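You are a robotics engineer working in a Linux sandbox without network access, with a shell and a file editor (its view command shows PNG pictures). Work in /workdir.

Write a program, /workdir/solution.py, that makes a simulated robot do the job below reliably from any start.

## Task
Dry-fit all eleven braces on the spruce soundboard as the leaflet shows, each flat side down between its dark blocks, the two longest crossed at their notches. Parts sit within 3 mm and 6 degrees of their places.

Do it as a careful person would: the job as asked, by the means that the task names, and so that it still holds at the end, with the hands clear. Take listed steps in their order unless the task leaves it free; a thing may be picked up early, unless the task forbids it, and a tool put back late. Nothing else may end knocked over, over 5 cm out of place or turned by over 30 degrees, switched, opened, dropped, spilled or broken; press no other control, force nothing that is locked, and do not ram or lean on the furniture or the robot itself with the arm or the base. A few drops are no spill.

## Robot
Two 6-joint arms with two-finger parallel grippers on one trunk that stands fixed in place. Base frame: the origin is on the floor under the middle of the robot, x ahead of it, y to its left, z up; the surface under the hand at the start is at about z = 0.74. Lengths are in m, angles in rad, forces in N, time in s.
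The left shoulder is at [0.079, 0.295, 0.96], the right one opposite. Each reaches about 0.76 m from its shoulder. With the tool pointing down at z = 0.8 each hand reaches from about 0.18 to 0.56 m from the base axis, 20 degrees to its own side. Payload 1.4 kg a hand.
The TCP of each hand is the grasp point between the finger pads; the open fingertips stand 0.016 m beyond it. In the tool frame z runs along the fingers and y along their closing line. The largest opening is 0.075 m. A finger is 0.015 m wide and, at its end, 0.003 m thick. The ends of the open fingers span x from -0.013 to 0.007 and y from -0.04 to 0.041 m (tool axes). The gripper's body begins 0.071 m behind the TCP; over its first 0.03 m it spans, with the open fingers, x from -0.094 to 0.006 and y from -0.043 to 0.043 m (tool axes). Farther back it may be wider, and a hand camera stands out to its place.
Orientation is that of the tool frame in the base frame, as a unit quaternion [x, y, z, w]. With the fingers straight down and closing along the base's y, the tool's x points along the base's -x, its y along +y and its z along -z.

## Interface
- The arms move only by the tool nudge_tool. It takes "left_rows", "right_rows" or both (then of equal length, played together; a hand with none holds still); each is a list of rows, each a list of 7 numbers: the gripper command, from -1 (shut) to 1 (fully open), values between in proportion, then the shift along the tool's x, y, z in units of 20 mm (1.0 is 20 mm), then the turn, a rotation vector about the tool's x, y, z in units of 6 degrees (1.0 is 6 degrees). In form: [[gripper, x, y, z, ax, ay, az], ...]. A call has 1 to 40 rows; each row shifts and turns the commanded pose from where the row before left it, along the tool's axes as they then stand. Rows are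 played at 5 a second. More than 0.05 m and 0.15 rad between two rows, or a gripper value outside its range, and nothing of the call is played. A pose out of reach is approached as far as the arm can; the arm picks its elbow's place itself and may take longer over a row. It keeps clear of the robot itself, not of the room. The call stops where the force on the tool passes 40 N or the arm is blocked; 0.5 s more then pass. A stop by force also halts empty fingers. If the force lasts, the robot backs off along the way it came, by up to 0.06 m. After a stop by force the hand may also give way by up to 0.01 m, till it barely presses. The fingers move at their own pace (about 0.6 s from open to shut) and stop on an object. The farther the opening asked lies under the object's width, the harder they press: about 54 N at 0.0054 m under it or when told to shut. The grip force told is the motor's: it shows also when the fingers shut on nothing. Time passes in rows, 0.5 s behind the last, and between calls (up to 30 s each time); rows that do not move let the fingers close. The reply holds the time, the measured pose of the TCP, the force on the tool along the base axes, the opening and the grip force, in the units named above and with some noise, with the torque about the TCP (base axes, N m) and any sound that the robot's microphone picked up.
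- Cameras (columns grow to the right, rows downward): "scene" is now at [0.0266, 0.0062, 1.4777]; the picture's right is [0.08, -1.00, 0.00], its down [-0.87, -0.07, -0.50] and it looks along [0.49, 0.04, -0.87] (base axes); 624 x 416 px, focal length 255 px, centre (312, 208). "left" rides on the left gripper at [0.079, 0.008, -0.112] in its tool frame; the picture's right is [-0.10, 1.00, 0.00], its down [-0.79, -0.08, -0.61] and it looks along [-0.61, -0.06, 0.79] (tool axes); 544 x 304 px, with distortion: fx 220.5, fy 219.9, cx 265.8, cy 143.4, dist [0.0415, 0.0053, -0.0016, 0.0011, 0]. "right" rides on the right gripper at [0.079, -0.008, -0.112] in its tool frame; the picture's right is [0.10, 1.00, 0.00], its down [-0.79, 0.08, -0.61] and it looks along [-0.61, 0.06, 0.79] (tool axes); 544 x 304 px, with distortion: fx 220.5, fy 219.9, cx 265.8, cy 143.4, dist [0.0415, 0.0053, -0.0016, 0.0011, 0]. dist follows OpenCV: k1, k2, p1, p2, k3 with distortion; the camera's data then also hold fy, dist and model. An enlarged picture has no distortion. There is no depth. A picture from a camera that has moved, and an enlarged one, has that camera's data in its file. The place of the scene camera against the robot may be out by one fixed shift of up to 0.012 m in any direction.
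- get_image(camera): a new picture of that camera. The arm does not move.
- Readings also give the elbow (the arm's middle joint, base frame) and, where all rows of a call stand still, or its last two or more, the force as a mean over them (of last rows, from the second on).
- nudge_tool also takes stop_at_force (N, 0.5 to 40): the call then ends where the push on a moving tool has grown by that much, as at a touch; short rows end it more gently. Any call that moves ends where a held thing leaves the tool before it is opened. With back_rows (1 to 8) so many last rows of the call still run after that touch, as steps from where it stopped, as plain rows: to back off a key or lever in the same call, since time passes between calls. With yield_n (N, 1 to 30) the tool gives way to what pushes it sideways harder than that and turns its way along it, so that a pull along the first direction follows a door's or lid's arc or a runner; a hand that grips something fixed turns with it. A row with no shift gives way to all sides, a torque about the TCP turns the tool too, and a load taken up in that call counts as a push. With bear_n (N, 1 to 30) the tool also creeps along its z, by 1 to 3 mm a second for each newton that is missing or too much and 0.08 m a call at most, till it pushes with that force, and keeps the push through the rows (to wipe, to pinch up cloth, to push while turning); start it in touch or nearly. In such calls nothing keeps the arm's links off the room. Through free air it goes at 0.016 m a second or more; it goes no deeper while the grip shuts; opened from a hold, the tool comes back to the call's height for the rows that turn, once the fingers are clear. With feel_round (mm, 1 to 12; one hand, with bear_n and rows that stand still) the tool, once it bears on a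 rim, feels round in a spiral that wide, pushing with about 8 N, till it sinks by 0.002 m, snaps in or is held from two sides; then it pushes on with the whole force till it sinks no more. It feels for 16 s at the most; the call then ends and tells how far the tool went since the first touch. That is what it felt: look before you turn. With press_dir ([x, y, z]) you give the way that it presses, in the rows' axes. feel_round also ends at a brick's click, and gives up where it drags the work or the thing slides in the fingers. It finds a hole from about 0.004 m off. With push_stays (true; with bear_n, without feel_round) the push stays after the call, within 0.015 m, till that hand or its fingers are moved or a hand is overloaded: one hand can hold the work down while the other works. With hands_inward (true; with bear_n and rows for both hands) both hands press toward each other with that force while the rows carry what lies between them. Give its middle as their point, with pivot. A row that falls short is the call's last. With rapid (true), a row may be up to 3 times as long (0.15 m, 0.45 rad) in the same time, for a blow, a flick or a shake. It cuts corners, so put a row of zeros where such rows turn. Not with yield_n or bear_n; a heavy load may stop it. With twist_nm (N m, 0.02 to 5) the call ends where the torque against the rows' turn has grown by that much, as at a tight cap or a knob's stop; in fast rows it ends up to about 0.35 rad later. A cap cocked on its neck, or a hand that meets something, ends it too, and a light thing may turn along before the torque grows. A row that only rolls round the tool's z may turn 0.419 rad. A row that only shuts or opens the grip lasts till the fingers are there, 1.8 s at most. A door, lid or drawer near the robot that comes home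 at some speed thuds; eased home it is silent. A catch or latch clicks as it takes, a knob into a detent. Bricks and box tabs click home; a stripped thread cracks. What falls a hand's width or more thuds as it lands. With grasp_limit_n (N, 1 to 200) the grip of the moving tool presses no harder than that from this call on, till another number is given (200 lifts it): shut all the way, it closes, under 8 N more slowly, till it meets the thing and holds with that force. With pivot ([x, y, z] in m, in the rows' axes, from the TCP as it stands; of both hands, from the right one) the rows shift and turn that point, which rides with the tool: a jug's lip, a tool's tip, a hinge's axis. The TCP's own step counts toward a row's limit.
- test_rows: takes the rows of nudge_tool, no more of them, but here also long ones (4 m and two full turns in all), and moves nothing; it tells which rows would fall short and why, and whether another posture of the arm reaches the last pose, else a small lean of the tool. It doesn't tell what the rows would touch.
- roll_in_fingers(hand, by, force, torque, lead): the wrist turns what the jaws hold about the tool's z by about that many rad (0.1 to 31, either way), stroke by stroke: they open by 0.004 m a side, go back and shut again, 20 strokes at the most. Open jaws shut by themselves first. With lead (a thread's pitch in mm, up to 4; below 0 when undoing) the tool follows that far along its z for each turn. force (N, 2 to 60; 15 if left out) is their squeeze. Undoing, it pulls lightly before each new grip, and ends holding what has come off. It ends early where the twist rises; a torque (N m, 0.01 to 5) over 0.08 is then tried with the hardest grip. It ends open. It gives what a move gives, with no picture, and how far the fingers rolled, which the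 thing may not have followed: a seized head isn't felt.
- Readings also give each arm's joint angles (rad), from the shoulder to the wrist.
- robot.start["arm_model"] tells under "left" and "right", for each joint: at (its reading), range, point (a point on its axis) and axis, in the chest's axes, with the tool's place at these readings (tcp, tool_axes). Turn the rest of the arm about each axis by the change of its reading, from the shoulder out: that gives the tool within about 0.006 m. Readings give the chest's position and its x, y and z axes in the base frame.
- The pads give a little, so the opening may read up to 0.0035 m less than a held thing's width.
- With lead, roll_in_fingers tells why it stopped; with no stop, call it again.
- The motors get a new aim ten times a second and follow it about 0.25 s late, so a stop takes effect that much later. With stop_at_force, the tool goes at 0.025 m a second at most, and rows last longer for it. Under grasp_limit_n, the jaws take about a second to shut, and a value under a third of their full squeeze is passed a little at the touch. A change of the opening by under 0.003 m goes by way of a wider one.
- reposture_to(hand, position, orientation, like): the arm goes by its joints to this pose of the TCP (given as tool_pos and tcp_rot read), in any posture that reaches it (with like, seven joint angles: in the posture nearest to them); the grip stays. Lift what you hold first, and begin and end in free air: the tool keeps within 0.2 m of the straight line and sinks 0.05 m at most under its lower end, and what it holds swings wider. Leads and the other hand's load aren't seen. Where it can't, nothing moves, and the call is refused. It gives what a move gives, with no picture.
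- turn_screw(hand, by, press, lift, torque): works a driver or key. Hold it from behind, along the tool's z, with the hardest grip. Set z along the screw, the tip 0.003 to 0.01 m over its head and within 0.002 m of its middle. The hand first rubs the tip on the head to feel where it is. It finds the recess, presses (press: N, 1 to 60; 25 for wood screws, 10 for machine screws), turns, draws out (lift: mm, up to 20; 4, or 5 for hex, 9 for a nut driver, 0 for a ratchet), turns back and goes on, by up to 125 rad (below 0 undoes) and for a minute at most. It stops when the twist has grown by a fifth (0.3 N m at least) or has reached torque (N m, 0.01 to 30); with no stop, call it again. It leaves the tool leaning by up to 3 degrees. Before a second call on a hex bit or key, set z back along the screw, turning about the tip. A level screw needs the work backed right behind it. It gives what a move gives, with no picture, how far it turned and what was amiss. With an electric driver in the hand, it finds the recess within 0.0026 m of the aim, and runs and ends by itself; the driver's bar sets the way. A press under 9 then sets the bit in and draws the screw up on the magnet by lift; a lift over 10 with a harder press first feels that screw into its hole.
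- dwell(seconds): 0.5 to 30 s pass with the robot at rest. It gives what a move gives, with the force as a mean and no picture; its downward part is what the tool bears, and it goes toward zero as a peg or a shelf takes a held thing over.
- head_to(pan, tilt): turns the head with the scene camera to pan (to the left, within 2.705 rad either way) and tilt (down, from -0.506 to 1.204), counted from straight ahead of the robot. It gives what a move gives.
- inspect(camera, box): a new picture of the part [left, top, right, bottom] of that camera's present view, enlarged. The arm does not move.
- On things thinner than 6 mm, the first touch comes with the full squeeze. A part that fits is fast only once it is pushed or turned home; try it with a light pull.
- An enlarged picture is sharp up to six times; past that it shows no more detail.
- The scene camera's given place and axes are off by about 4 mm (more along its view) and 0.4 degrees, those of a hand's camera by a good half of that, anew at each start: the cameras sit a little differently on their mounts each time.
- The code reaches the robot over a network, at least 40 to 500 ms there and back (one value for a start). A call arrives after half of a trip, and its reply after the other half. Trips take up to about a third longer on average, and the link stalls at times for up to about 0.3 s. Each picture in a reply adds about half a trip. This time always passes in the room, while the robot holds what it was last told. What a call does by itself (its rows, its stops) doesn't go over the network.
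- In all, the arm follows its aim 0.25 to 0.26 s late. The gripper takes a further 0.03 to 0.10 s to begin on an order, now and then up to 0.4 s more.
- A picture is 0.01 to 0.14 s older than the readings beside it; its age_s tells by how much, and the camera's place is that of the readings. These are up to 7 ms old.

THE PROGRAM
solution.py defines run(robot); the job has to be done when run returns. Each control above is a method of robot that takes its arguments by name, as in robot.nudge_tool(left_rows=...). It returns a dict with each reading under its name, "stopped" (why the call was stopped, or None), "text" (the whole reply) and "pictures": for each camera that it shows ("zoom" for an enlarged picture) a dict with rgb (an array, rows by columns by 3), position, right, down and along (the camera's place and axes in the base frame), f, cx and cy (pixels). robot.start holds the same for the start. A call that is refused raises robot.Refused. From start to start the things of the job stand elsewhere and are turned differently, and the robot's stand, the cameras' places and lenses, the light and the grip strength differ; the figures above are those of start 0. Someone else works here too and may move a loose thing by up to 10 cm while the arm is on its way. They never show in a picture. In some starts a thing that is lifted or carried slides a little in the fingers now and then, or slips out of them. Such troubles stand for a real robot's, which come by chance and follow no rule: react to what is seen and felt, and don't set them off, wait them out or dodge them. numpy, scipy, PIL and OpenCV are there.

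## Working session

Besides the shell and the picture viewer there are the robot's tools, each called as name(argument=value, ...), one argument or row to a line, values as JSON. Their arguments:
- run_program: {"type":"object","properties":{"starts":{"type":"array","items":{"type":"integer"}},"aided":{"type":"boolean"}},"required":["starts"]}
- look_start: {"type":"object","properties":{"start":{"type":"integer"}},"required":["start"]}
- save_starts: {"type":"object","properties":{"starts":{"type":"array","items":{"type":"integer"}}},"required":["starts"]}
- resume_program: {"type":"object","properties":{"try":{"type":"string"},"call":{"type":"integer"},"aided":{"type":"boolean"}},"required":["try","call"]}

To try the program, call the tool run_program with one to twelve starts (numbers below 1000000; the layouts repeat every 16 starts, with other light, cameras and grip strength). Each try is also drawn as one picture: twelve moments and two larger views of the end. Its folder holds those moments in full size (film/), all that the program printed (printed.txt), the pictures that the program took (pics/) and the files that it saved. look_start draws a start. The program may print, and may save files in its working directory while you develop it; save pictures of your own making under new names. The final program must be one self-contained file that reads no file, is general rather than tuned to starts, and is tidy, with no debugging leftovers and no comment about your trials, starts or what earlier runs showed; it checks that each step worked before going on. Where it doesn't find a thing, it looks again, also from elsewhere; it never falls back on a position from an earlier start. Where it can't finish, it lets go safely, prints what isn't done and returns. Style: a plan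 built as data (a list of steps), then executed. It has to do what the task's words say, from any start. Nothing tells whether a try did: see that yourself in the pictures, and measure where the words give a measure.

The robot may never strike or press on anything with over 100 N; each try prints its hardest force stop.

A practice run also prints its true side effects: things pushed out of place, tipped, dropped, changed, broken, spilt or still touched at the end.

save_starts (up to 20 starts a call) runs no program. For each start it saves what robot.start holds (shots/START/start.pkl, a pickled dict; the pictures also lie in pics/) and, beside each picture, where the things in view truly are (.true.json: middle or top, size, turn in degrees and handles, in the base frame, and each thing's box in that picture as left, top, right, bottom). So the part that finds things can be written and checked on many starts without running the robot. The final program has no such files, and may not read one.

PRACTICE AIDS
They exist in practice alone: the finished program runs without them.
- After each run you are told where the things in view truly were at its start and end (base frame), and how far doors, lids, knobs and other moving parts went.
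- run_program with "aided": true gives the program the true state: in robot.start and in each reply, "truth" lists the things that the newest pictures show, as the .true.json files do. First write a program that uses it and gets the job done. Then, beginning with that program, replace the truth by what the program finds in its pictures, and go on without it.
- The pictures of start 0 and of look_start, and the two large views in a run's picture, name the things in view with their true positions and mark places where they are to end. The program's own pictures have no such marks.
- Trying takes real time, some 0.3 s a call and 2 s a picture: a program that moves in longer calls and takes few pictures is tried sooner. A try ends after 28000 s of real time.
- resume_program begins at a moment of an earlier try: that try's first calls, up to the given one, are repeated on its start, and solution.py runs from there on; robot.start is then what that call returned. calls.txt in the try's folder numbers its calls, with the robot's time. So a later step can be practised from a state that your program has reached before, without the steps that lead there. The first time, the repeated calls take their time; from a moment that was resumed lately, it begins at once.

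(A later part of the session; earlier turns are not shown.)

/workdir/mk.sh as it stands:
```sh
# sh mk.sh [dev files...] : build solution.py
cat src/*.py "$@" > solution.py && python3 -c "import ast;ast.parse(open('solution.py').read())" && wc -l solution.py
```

View /workdir/dev/a.png

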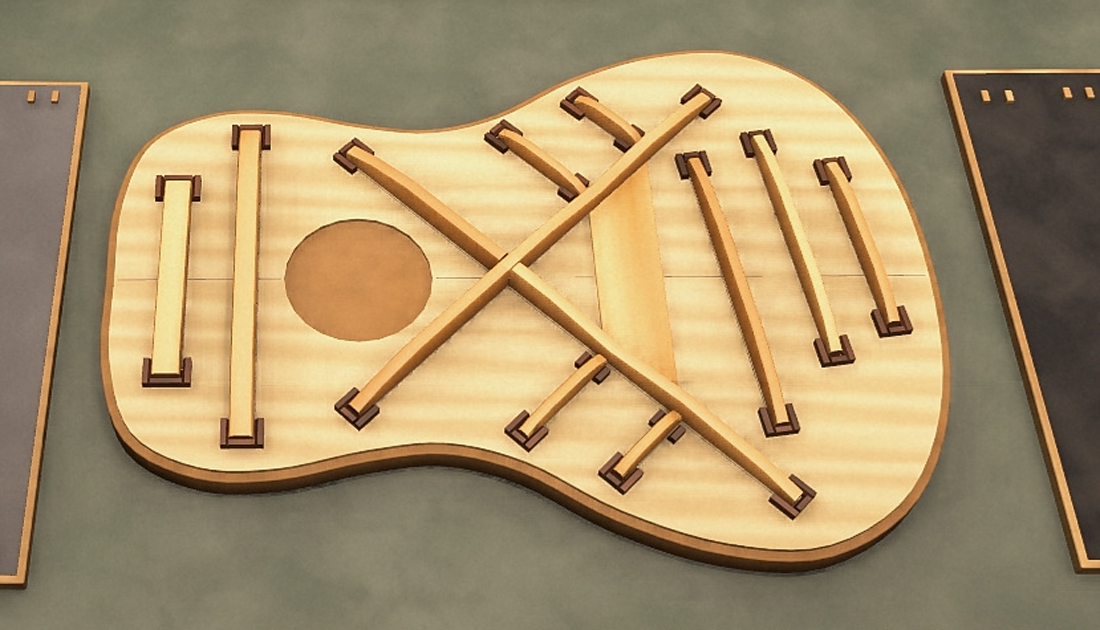

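```bash
cd /workdir && cat src/g_work.py
```

```text
# ---------------------------------------------------------------- doing the work

def viewpoints(arm, bench, random, count):
    """Tool poses over the soundboard whose views together tell most about an arm's errors."""
    blocks, bulk, ground = apply(bench.soundboard, BLOCKS.middles), arm.bulk(), bench.relief().widened(0.02)
    poses = []
    for _ in range(4000):
        at = apply(bench.soundboard, random.uniform((-0.2, -0.25, 0), (0.15, 0.25, 0)))
        out = at - arm.model.shoulder[:3, 3]
        heading, pitch, roll = random.uniform((-1.8, -0.3, -0.3), (1.8, 0.7, 0.3))
        T = pose(tool_turn(math.atan2(out[1], out[0]) + heading, pitch, roll), at)
        T = shifted(T, (random.uniform(0.815, 0.86) - apply(T, bulk)[:, 2].min()) * EZ)
        X, points = apply(inv(T @ arm.model.mount), blocks), apply(T, bulk)
        seen = (np.abs(X[:, :2]) < X[:, 2:] * (1.1, 0.6)).all(1) & (X[:, 2] < 0.35)
        if seen.sum() >= 24 and arm.model.strain(T) < 0.2 and (points[:, 2] > ground.at(points) + 0.03).all():
            poses.append(T)
            if len(poses) == 200:
                break
    lessons = [arm.model.camera(inverse(arm.hand, T)[0], np.zeros(6))[1] / ArmModel.SCATTER[:, None] for T in poses]
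    covariance, chosen = arm.model.covariance, []
    for _ in range(min(count, len(poses))):
        best = np.argmax([np.linalg.slogdet(np.eye(6) + J @ covariance @ J.T)[1] for J in lessons])
        J = lessons.pop(best)
        chosen.append(poses.pop(best))
        covariance = np.linalg.inv(np.linalg.inv(covariance) + J.T @ J)
    return sorted(chosen, key=lambda T: inverse(arm.hand, T)[0][5])


def side_view(arm, bench, brace, here, random):
    """A tool pose, near the pose here, from which the hand's camera sees a brace's flank."""
    points, bulk = apply(brace.T, brace.shape.middles[::3]), arm.bulk()
    changes = random.normal(size=(1500, 6)) * (0.08, 0.08, 0, 0.25, 0.25, 0.7)
    poses = np.tile(here, (len(changes), 1, 1))
    poses[:, :3, :3] = Rotation.from_rotvec(changes[:, 3:]).as_matrix() @ here[:3, :3]
    poses[:, :3, 3] += changes[:, :3]
    poses[:, 2, 3] += arm.CRUISE_Z - apply_each(poses, bulk)[..., 2].min(1)
    cameras = poses @ arm.model.mount
    X = apply_each(np.linalg.inv(cameras), points)
    right, down = np.abs(X[..., 0]) / X[..., 2], X[..., 1] / X[..., 2]
    seen = (X[..., 2] > 0) & (right < 1.1) & (down > -0.56) & (down < np.clip(right - 0.6, -0.22, 0.5))
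    seen &= ~bench.relief(brace).hides(points, cameras[:, None, :3, 3])
    eye = apply(inv(brace.shape.footing(brace.T)[0]), cameras[:, :3, 3])
    flank = np.minimum(np.abs(unit(eye[:, 1:])[:, 0]), 0.75)
    worth = (seen * (seen[:, :1] + 1) * (seen[:, -1:] + 1) / np.maximum(X[..., 2], 0.15)).mean(1) * flank
    around = apply_each(poses, bulk)
    costs = arm.model.strain(poses) + np.linalg.norm(changes * (3, 3, 0, 0.5, 0.5, 0.3), axis=1) - 0.15 * worth
    costs[(around[..., 2] < bench.ground.widened(0.02).at(around) + 0.02).any(1)] = np.inf
    return poses[costs.argmin()] if costs.min() < np.inf else here


def lookout(arms, bench, place, random):
    """An arm, and a tool pose from which its camera looks down on a place; None if there is none."""
    angles = random.uniform((-math.pi, -0.5, -0.3), (math.pi, 0.5, 0.3), (400, 3))
    poses, found = np.array([pose(R) for R in itertools.starmap(tool_turn, angles)]), []
    for arm in arms:
        cameras, placed = poses @ arm.model.mount, poses.copy()
        placed[:, :3, 3] = place - apply_each(cameras, np.array([[0, -0.11, 0.27]]))[:, 0]
        around = apply_each(placed, arm.bulk())
        clear = (around[..., 2] > np.maximum(bench.ground.widened(0.02).at(around) + 0.02, arm.CRUISE_Z)).all(1)
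        found += [(arm, T) for T in placed[clear & (arm.model.strain(placed) < 0.5)]]
    return found[random.integers(len(found))] if found else None


class Inspector:
    """Finds out from pictures where the hands are, and how a brace lies or is held."""
    SLIDES = np.array([0, 6, -6, 13, -13, 21, -21, 31, -31]) * DEG
    # How a brace may lie otherwise than it seems from above: higher, rolled, and with one end above the other.
    LEVEL = [(0, 0, 0), (8 * MM, 0, 0)]
    LEANING = list(itertools.product((-5 * MM, 5 * MM), (-15 * DEG, 15 * DEG), (-7 * MM, 7 * MM)))

    def __init__(self, eyes, arms, bench):
        self.eyes, self.arms, self.bench = eyes, arms, bench

    def align(self, view, reaches):
        """Lays a view on the blocks that it shows. False if they are not where they were."""
        loads = view.paint([solid for arm in self.arms.values() for solid in arm.load_solids()], 5)
        blocks = self.bench.blocks_in(view, hidden=view.hidden | loads)
        for spread in (None, (4 * MM, 4 * MM, 3 * MM, 0.02, 0.02, 0.02)):
            if spread:
                hunt([blocks], view.camera, np.minimum(spread, 4 * np.sqrt(np.diag(view.camera.covariance))))
            fit([blocks], reaches)
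            if blocks.share() >= 0.5:
                return True
            view.camera.undo_fit()
            if len(blocks.miss) < 40:
                return True
        return False

    def view_from(self, arm):
        """A view from a hand. The blocks in it, if any, tell where the hand is."""
        view = self.eyes.hand(arm)
        view.aligned = self.align(view, [6, 3, 2, 2])
        return view

    def view_from_head(self, shape, T):
        """A close view from the scene camera, trusted the less the farther it is from the blocks."""
        view = self.eyes.scene(apply(T, shape.corners), 1500.0)
        astray = MM + 0.003 * np.linalg.norm(T[:3, 3] - self.bench.soundboard[:3, 3])
        view.camera = Body(view.T, on_table(astray, 0.001))
        view.aligned = self.align(view, [5, 3, 2])
        return view

    def view_across(self, watcher, shape, T):
        """A close view from the side, by the camera of the hand that waits."""
        blocks = apply(self.bench.soundboard, BLOCKS.middles)
        nearest = blocks[np.argsort(np.linalg.norm(blocks - T[:3, 3], axis=1))[:24]]
        view = self.eyes.hand(watcher, np.vstack([apply(T, shape.corners), nearest]))
        view.aligned = self.align(view, [12, 8, 5, 3, 2])
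        if view.aligned:
            watcher.trust(view.camera)
        return view

    def locate(self, brace, views):
        """Finds how a brace lies, from a view from the head and views from a hand. Returns the last one's camera."""
        shape, relief = brace.shape, self.bench.relief(brace)
        footing, lies = shape.footing(brace.T)
        ray = views[0].T[:3, 3] - footing[:3, 3]

        def trial(body, reaches, credit):
            sightings = [Sighting(view.taken_by(view.camera.as_fitted()), shape, body, relief) for view in views]
            fit(sightings, reaches)
            underside = apply(shape.footing(body.T)[0], np.linspace(*shape.ends, 9))
            sunk = np.median(self.bench.ground.at(underside) - underside[:, 2])
            return likeness(sightings) + credit - 60 * max(sunk - 2.5 * MM, 0), sightings

        trials = [trial(seated_body(shape, seat), [3, 2, 2], 0.12) for seat in self.bench.seats_near(brace)]
        for postures in (self.LEVEL, self.LEANING):
            for (rise, roll, tilt), quarter in itertools.product(postures, (lies + np.arange(4)) % 4):
                T = shifted(footing, ray * rise / ray[2]) @ pose(rot(roll * EX + tilt / shape.length * EY))
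                body = resting_body(shape, T @ shape.rolled(quarter), 5 * MM, 3 * MM)
                trials.append(trial(body, [8, 5, 3, 2, 2], -shape.DOUBTS[quarter]))
            score, sightings = max(trials, key=lambda outcome: outcome[0])
            if score > 0.78:
                break
        fit(sightings, [2])
        if likeness(sightings[1:]) < 0.45 or sightings[-1].belied():
            brace.T, brace.last_place = None, footing[:3, 3]
            raise Setback(f"the {shape.name} does not lie where it was")
        brace.T = sightings[0].body.T
        return sightings[-1].view.camera

    def look_in_hand(self, arm, slides=SLIDES):
        """Finds how the brace sits in the fingers, and where the hand is. False if the pictures do not tell."""
        shape, T, watcher = arm.load.shape, arm.T @ arm.hold, self.arms[OTHER[arm.hand]]
        views = [self.view_from(arm), self.view_from_head(shape, T), self.view_across(watcher, shape, T)]
        if arm.has_lost_load():
            raise Setback(f"the {shape.name} slipped out of the fingers")
        if sum(not view.aligned for view in views) > 1:
            raise Setback("the soundboard is not where it was")
        views[2].hidden |= views[2].paint([solid for brace in self.bench.lying() for solid in brace.solids()], 1)
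        pads = pose((arm.hold @ inv(shape.rolled(gripped_quarter(arm.hold))))[:3, :3], PAD_POINT)
        relief = self.bench.relief()

        def trial(slide, spread, reaches):
            copies = [view.taken_by(view.camera.as_fitted()) for view in views if view.aligned or view is views[0]]
            grip = Body(inv(arm.model.mount) @ pads @ pose(rot(slide * EY)), spread, copies[0].camera)
            body = Body(inv(pads) @ arm.hold, parent=grip)
            sightings = [Sighting(view, shape, body, relief) for view in copies]
            fit(sightings, reaches)
            return sightings

        best = trial(0, [3 * MM, 1.5 * MM, 1.5 * MM, 0.02, 0.025, 0.006], [7, 4, 3, 2, 2])
        if evidence(best[1:]) < 15 + 0.25 * sum(len(sighting.miss) for sighting in best[1:]):
            wide = [8 * MM, 1.5 * MM, 4 * MM, 0.02, 0.08, 0.006]
            slid = [trial(slide, wide, [14, 9, 6, 4, 3, 2]) for slide in slides]
            best = max([best] + slid, key=lambda sightings: evidence(sightings) + 6 * (sightings is best))
        fit(best, [2])
        if any(sighting.belied() for sighting in best):
            return False
        arm.trust(best[0].view.camera)
        arm.hold = inv(arm.T) @ best[0].body.T
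        return True


class Workshop:
    """The robot at the bench. The actions that steps name are its methods."""
    TRIES, ROUNDS = 12, 20  # For one step: how often it may meet a setback, and how often it may go for a brace.
    # A brace that has landed on its blocks is drawn to and fro till it drops in: along it, across it and round.
    GROPING = np.array([(0, -4, 0), (0, 4, 1.5), (4, 0, -1.5), (-4, 0, 0), (0, -5, -1.5), (0, 5, 0)]) * (MM, MM, DEG)
    BEARING, PULLS = 3.0, (0.6, 1.2, 1.8, 2.4)  # Newtons.

    def __init__(self, robot):
        link = Link(robot)
        self.arms = {hand: Arm(link, hand) for hand in HANDS}
        self.bench = Bench()
        self.eyes = Eyes(link, self.arms, self.bench)
        self.inspector = Inspector(self.eyes, self.arms, self.bench)
        self.random = np.random.default_rng(0)
        self.spruce = {hand: [] for hand in HANDS}  # Its colour in each hand's camera.
        self.setbacks = self.rounds = 0

    # ------------------------------------------------------------ executing a plan

    def perform(self, steps):
        for step in steps:
            getattr(self, step.action)(*step.details)

    def accomplish(self, step):
        """Performs a step till it has worked. False if it never does."""
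        setback, self.rounds = None, 0
        for self.setbacks in range(self.TRIES):
            try:
                if setback:
                    self.recover(setback)
                self.perform([step])
                return True
            except Setback as error:
                setback = error
                print(f"setback: {setback}")
        return False

    def recover(self, setback):
        """Gets the hands clear and empty, and the knowledge of the table up to date."""
        for arm in self.arms.values():
            if arm.has_lost_load():
                arm.load.held, arm.load.last_place, arm.load = False, (arm.T @ arm.hold)[:3, 3], None
            arm.rise()
            arm.anchor()
        if not isinstance(setback, Rethink):
            self.survey()
        for arm in self.arms.values():
            if arm.load is not None:
                self.perform(self.steps_to_unload(arm))
                self.survey()

    def travel(self, arm, goal):
        """Takes one arm to a pose, after the other has made way."""
        self.arms[OTHER[arm.hand]].park(self.bench.ground)
        arm.travel(goal, self.bench.ground)

    # ------------------------------------------------------------ looking

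    def get_ready(self):
        self.eyes.turn_head(0.0, 1.0)
        for arm in self.arms.values():
            arm.anchor()
        self.survey()

    def survey(self):
        """Takes the arms aside and finds the soundboard and the braces anew."""
        self.stand_clear()
        if self.eyes.wide is None or not self.bench.update(self.eyes.scene()):
            self.eyes.turn_head(*self.random.uniform((-0.15, 0.9), (0.15, 1.1)))
            raise Setback("the soundboard is not to be seen")

    def stand_clear(self):
        for arm in sorted(self.arms.values(), key=lambda arm: arm.load is not None):
            arm.park(self.bench.ground)

    def calibrate(self, arm):
        """Learns an arm's errors from its camera's views of the blocks."""
        soundboard = self.bench.soundboard
        arm.model.forget()
        for T in viewpoints(arm, self.bench, self.random, 12):
            self.travel(arm, shifted(T, 0.02 * (len(arm.model.samples) < 3) * EZ))
            view = self.eyes.hand(arm)
            view.camera = Body(view.T, [0.03] * 3 + [0.15] * 3)
            blocks = self.bench.blocks_in(view)
            hunt([blocks], view.camera, 1.3 * arm.model.doubt(*arm.state()) + MM)
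            fit([blocks], [5, 3, 2, 2])
            if blocks.share() > 0.7:
                arm.model.learn(*arm.state(), view.T, view.camera.covariance)
                self.spruce[arm.hand] += self.bench.spruce_colours(view)
        self.survey()
        if distance(soundboard, self.bench.soundboard, 0.2) > MM:
            raise Rethink("the soundboard was moved while it served as the measure")
        if len(arm.model.samples) < 8:
            raise Rethink(f"the {arm.hand} camera did not find the soundboard often enough")

    def search(self, brace):
        """Looks for a missing brace with the hands' cameras: round where it last was, then all over the table."""
        places = [(x, y, TRAY_Z) for y in np.linspace(-0.56, 0.56, 6) for x in (0.3, 0.5, 0.7)]
        if brace.last_place is not None:
            near = brace.last_place[:2] + self.random.normal(size=(6, 2)) * np.linspace(0, 0.08, 6)[:, None]
            places = [(x, y, TRAY_Z) for x, y in near] + places
        for arm in self.arms.values():
            arm.opening = arm.WIDEST
        for arm, T in filter(None, (lookout(self.arms.values(), self.bench, place, self.random) for place in places)):
            self.travel(arm, T)
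            self.bench.find_braces(self.inspector.view_from(arm), self.spruce[arm.hand])
            if brace.T is not None:
                return
        raise Setback(f"the {brace.shape.name} is nowhere to be seen")

    def approach(self, arm, brace, T):
        """Goes to above the tool pose T, looking at a brace on the way. Returns T as it follows that brace."""
        views, seemed = [self.inspector.view_from_head(brace.shape, brace.T)], brace.T
        arm.opening = arm.WIDEST
        for station in (side_view(arm, self.bench, brace, arm.lifted(T), self.random), arm.lifted(T)):
            self.travel(arm, station)
            views.append(self.inspector.view_from(arm))
        was_loose = brace in self.bench.loose()
        arm.trust(self.inspector.locate(brace, views))
        if was_loose and brace not in self.bench.loose() or np.linalg.norm(offset(seemed, brace.T)[3:]) > 25 * DEG:
            raise Rethink(f"the {brace.shape.name} lies otherwise than it seemed")
        return brace.T @ inv(seemed) @ T

    # ------------------------------------------------------------ handling

    def pick_up(self, brace, pick):
        arm = pick.arm
        ready, room = self.approach(arm, brace, brace.T @ pick.ready), Room(self.bench.relief(brace))
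        brace.attempts += 1
        if not room.admits(arm, ready, pick.span + 3 * MM):
            raise Rethink(f"the chosen grip on the {brace.shape.name} does not fit")
        arm.opening = room.opening(ready, pick.span)
        arm.settle(shifted(ready, (brace.shape.height + 10 * MM) * EZ))
        arm.creep(shifted(ready, MM * EZ), 2 * MM)
        arm.home_in(ready, MM)
        if pick.span > pick.width + 2 * MM:
            arm.creep(brace.T @ pick.grip, MM, -0.5 * self.BEARING * EZ)
        self.close_on(brace, pick, brace.T @ pick.grip)
        arm.rise()
        brace.attempts = 0

    def close_on(self, brace, pick, goal):
        arm = pick.arm
        arm.set_opening(0)
        if not arm.grips(pick.width):
            arm.set_opening(max(pick.span, arm.sense("finger_gap")) + 8 * MM)
            raise Setback(f"the fingers did not get hold of the {brace.shape.name}")
        arm.load, arm.hold = brace, squared(brace.shape, inv(arm.T) @ goal @ pick.hold)
        brace.T, brace.held = None, True

    def let_go(self, arm, T):
        """Opens the fingers a little round a brace that rests at T, and draws them up and away."""
        brace, width = arm.load, arm.load.shape.across(gripped_quarter(arm.hold))[0]
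        arm.relax()
        arm.set_opening(Room(self.bench.relief()).opening(shifted(arm.T, 2 * MM * EZ), width))
        arm.load, brace.T, brace.held = None, T, False
        arm.rise()

    def put_down(self, arm, T):
        self.travel(arm, arm.lifted(T @ inv(arm.hold)))
        planned = carrying(arm.load.shape, T, arm.hold)
        self.inspector.look_in_hand(arm)
        goal = carrying(arm.load.shape, T, arm.hold)
        if not Room(self.bench.relief()).admits(arm, goal, arm.sense("finger_gap")):
            goal = planned
        arm.settle(shifted(goal, 0.025 * EZ))
        arm.creep(shifted(goal, 3 * MM * EZ), 2 * MM)
        arm.creep(goal, MM, -self.BEARING * EZ)
        self.let_go(arm, T)

    def insert(self, arm, seat):
        """Lowers the held brace between its blocks, lets go once it is down, and checks that it sits."""
        brace = arm.load
        self.travel(arm, arm.lifted(carrying(brace.shape, seat, arm.hold)))
        for _ in range(3):
            if self.lower(arm, seat):
                break
            arm.rise()
        else:
            raise Setback(f"the {brace.shape.name} does not go down between its blocks")
        self.let_go(arm, seat)
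        arm.set_opening(arm.WIDEST)
        views = [self.inspector.view_from(arm)]
        self.travel(arm, side_view(arm, self.bench, brace, arm.aim, self.random))
        views.append(self.inspector.view_from(arm))
        self.stand_clear()
        self.inspector.locate(brace, [self.inspector.view_from_head(brace.shape, seat)] + views)
        if not sits(brace.shape, brace.T, seat):
            raise Setback(f"the {brace.shape.name} does not sit between its blocks")
        brace.T = seat

    def lower(self, arm, seat):
        """One try to bring the held brace down into its seat. True if it is down.

        The short cross brace first straddles the long one beside its notch, which guides it lengthwise.
        It gets one stroke toward the notch and no more, since groping up there could tip the long one over.
        """
        shape, room = arm.load.shape, Room(self.bench.relief())
        landing = seat @ pose(None, np.array([0, 6, 5]) * MM * (shape is SHORT_CROSS))

        def look():
            seen = self.inspector.look_in_hand(arm)
            if not (seen and room.admits(arm, carrying(shape, seat, arm.hold), shape.width)):
                raise Rethink(f"the {shape.name} needs a new grip")

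        look()
        arm.settle(carrying(shape, shifted(landing, 22 * MM * EZ), arm.hold))
        look()
        arm.creep(carrying(shape, landing, arm.hold), 1.5 * MM)
        self.bear_down(arm, seat, landing)
        if shape is SHORT_CROSS and standing_off(arm, seat)[2] < 12 * MM:
            self.draw(arm, seat, 0, -4 * MM, 0)
            if standing_off(arm, seat)[2] < 6 * MM:
                self.bear_down(arm, seat, seat)
        for low_enough in (2.8 * MM, 1.3 * MM):
            if standing_off(arm, seat)[2] > (4 if shape is SHORT_CROSS else 12) * MM:
                break
            for change in self.GROPING:
                if standing_off(arm, seat)[2] > low_enough:
                    self.draw(arm, seat, *change)
                    self.bear_down(arm, seat, seat)
            self.inspector.look_in_hand(arm, slides=())
            if standing_off(arm, seat)[2] < 1.8 * MM:
                return True
        return False

    def bear_down(self, arm, seat, T, pull=np.zeros(3)):
        """Presses the held brace lightly on what it rests on, aiming it at the pose T as seen from above."""
        T = shifted(T, (seat[2, 3] + max(standing_off(arm, seat)[2] - MM, 0) - T[2, 3]) * EZ)
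        point = apply(arm.hold, bearing_point(arm.load.shape))
        arm.creep(carrying(arm.load.shape, T, arm.hold), 0.7 * MM, pull - self.BEARING * EZ, point)

    def draw(self, arm, seat, along, across, turn):
        """Draws the held brace over its seat, pulling harder till the friction yields or the brace sinks."""
        start = standing_off(arm, seat)
        target = np.array([along, across, start[2]])
        way = unit(target - start)
        for pull in self.PULLS:
            self.bear_down(arm, seat, seat @ pose(rot(turn * EZ), target), pull * seat[:3, :3] @ way)
            left = target - standing_off(arm, seat)
            if left[2] > (2.5 if arm.load.shape is SHORT_CROSS else 1.2) * MM or left @ way < MM:
                return

    def hand_over(self, giver, T, pick):
        brace, taker = giver.load, pick.arm
        self.travel(giver, T @ inv(giver.hold))
        planned = giver.hold
        if not self.inspector.look_in_hand(giver) or distance(planned, giver.hold, 0.05) > 5 * MM:
            raise Rethink(f"the {brace.shape.name} needs a new grip")
        goal = giver.T @ giver.hold @ pick.grip
        taker.opening = pick.width + 0.024
        taker.travel(goal @ STAND_OFF, self.bench.ground, giver)
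        try:
            taker.settle(between(goal, goal @ STAND_OFF, 0.6))
            taker.creep(goal, 2.5 * MM)
            taker.home_in(goal, MM)
            self.close_on(brace, pick, goal)
            giver.set_opening(giver.sense("finger_gap") + 0.02)
            giver.load = None
        finally:
            leaving = giver if giver.load is None else taker
            leaving.load, leaving.opening = None, max(leaving.opening, 0.025)
            leaving.glide(leaving.aim @ STAND_OFF, 8 * MM)
        giver.travel(giver.lifted(giver.parking), self.bench.ground, taker)

    def nudge(self, brace, arm, start, end):
        """Slides a brace along the table with the shut fingers, which go from start to end."""
        shift = (self.approach(arm, brace, start) - start)[:3, 3]
        start, end, arm.opening = shifted(start, shift), shifted(end, shift), 0.0
        arm.settle(shifted(start, 0.025 * EZ))
        leading = start[:3, 2] @ unit((end - start)[:3, 3]) > 0.3
        press = 0 if leading else self.BEARING / 3  # Tips that lead would dig into the mat.
        arm.creep(start, 1.5 * MM, -press * EZ)
        arm.creep(end, 2 * MM, -press * EZ)
        arm.rise()
        before = brace.T
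        self.survey()
        if brace.T is not None and distance(before, brace.T, brace.shape.length / 2) < 5 * MM:
            brace.attempts += 1
            raise Rethink(f"the {brace.shape.name} did not shift")
        brace.attempts = 0

    # ------------------------------------------------------------ the job

    def fit_brace(self, slot):
        """Seats a brace in this slot, after any brace before it that has come out again."""
        while due := [s for s in self.bench.empty_slots() if LEAFLET_ORDER.index(s) <= LEAFLET_ORDER.index(slot)]:
            self.rounds += 1
            if self.rounds > self.ROUNDS:
                raise Setback(f"the {due[0].shape.name} gets no nearer to its place")
            steps = self.steps_toward(due[0])
            self.perform(steps)
            if steps[-1].action in ("insert", "put_down"):
                self.survey()

    def planner(self, brace, slot):
        return Planner(self.arms, self.bench, brace, slot, self.random, 0.4 * self.setbacks)

    def steps_toward(self, slot):
        options = []
        for brace in self.bench.loose():
            if brace.shape is slot.shape:
                obstacle = self.bench.first_to_clear(brace, slot)
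                option = (self.planner(obstacle, None) if obstacle else self.planner(brace, slot)).from_table()
                options.append(option and Option(option.cost + Planner.DETOUR_COST * bool(obstacle), option.steps))
        if any(options):
            return cheapest(options).steps
        for brace in self.bench.missing():
            if brace.shape is slot.shape:
                return [Step("search", (brace,))]
        raise Setback(f"the hands cannot get at the {slot.shape.name}")

    def steps_to_unload(self, arm):
        """Steps that put the held brace on a free spot. If it has turned in the fingers, the table turns it back."""
        shape = arm.load.shape
        slot = next((slot for slot in self.bench.empty_slots() if slot.shape is shape), None)
        planner, usual = self.planner(arm.load, slot), grips(shape, gripped_quarter(arm.hold))[0]
        nearest = min(usual, key=lambda G: distance(G, inv(arm.hold), 0.05))
        for arm.hold in (arm.hold, inv(nearest)):
            option = planner.onto_spot(arm, arm.hold)
            if option:
                return option.steps
        raise Setback(f"there is no free spot for the {shape.name}")

    def let_go_anywhere(self):
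        """The last resort for a brace that is still held: lowers it on whatever lies over the table's middle."""
        for arm in self.arms.values():
            if arm.load is not None:
                shape, middle = arm.load.shape, self.bench.soundboard[:3, 3]
                spots = [pose(rot(yaw * EZ), middle + (x, y, 0)) @ shape.rolled(gripped_quarter(arm.hold))
                         for x, y, yaw in self.random.uniform((-0.1, -0.3, -math.pi), (0, 0.3, math.pi), (300, 3))]
                poses = carrying(shape, spots, arm.hold)
                self.travel(arm, arm.lifted(poses[arm.model.strain(poses).argmin()]))
                points = apply(arm.T, arm.bulk())
                arm.creep(shifted(arm.T, (self.bench.relief().at(points) - points[:, 2]).max() * EZ), 2 * MM)
                self.let_go(arm, arm.T @ arm.hold)


def run(robot):
    workshop = Workshop(robot)
    plan = [Step("get_ready", ())]
    plan += [Step("calibrate", (arm,)) for arm in workshop.arms.values()]
    plan += [Step("fit_brace", (slot,)) for slot in LEAFLET_ORDER]
    if not all(workshop.accomplish(step) for step in plan):
        for step in (Step("let_go_anywhere", ()), Step("stand_clear", ())):
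            workshop.accomplish(step)
    undone = [slot.shape.name for slot in workshop.bench.empty_slots()]
    print("Not fitted: " + ", ".join(undone) if undone else "All eleven braces sit between their blocks.")
```

```bash
cd /workdir && rm -rf runs/031_*/pics && cp -r src /tmp/src_031 && sh mk.sh && grep -n "pickle\|open(\|hooks\|truth" solution.py | head; python3 -m pyflakes solution.py 2>&1 | head; sed -n 1,40p solution.py
```

```text
2399 solution.py
python3.13: No module named pyflakes
"""Dry-fits the eleven braces of a guitar kit on its soundboard.

The soundboard's dark blocks are the yardstick: by them the program finds the board, learns the errors of its cameras
and arms, and tells where a hand is. Braces are found by fitting their shapes to the edges in the pictures.
The job is a list of steps (see run). For each brace the Planner draws up a further list, such as pick up, hand over,
insert; the Workshop executes it, checks each step, and after a setback goes on from a fresh look at the table.
"""
import collections
import copy
import functools
import itertools
import math

import cv2
import numpy as np
from scipy.spatial import cKDTree
from scipy.spatial.transform import Rotation

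# ---------------------------------------------------------------- poses

EX, EY, EZ = np.eye(3)
MM, DEG = 0.001, math.pi / 180
HANDS = ("left", "right")
SIDE = {"left": 1.0, "right": -1.0}
OTHER = {"left": "right", "right": "left"}


def rot(vector):
    """Rotation matrix of a rotation vector."""
    return cv2.Rodrigues(np.asarray(vector, float))[0]


def rotvec(matrix):
    return Rotation.from_matrix(matrix).as_rotvec()


def pose(rotation=None, position=(0, 0, 0)):
    T = np.eye(4)
    if rotation is not None:
        T[:3, :3] = rotation
```

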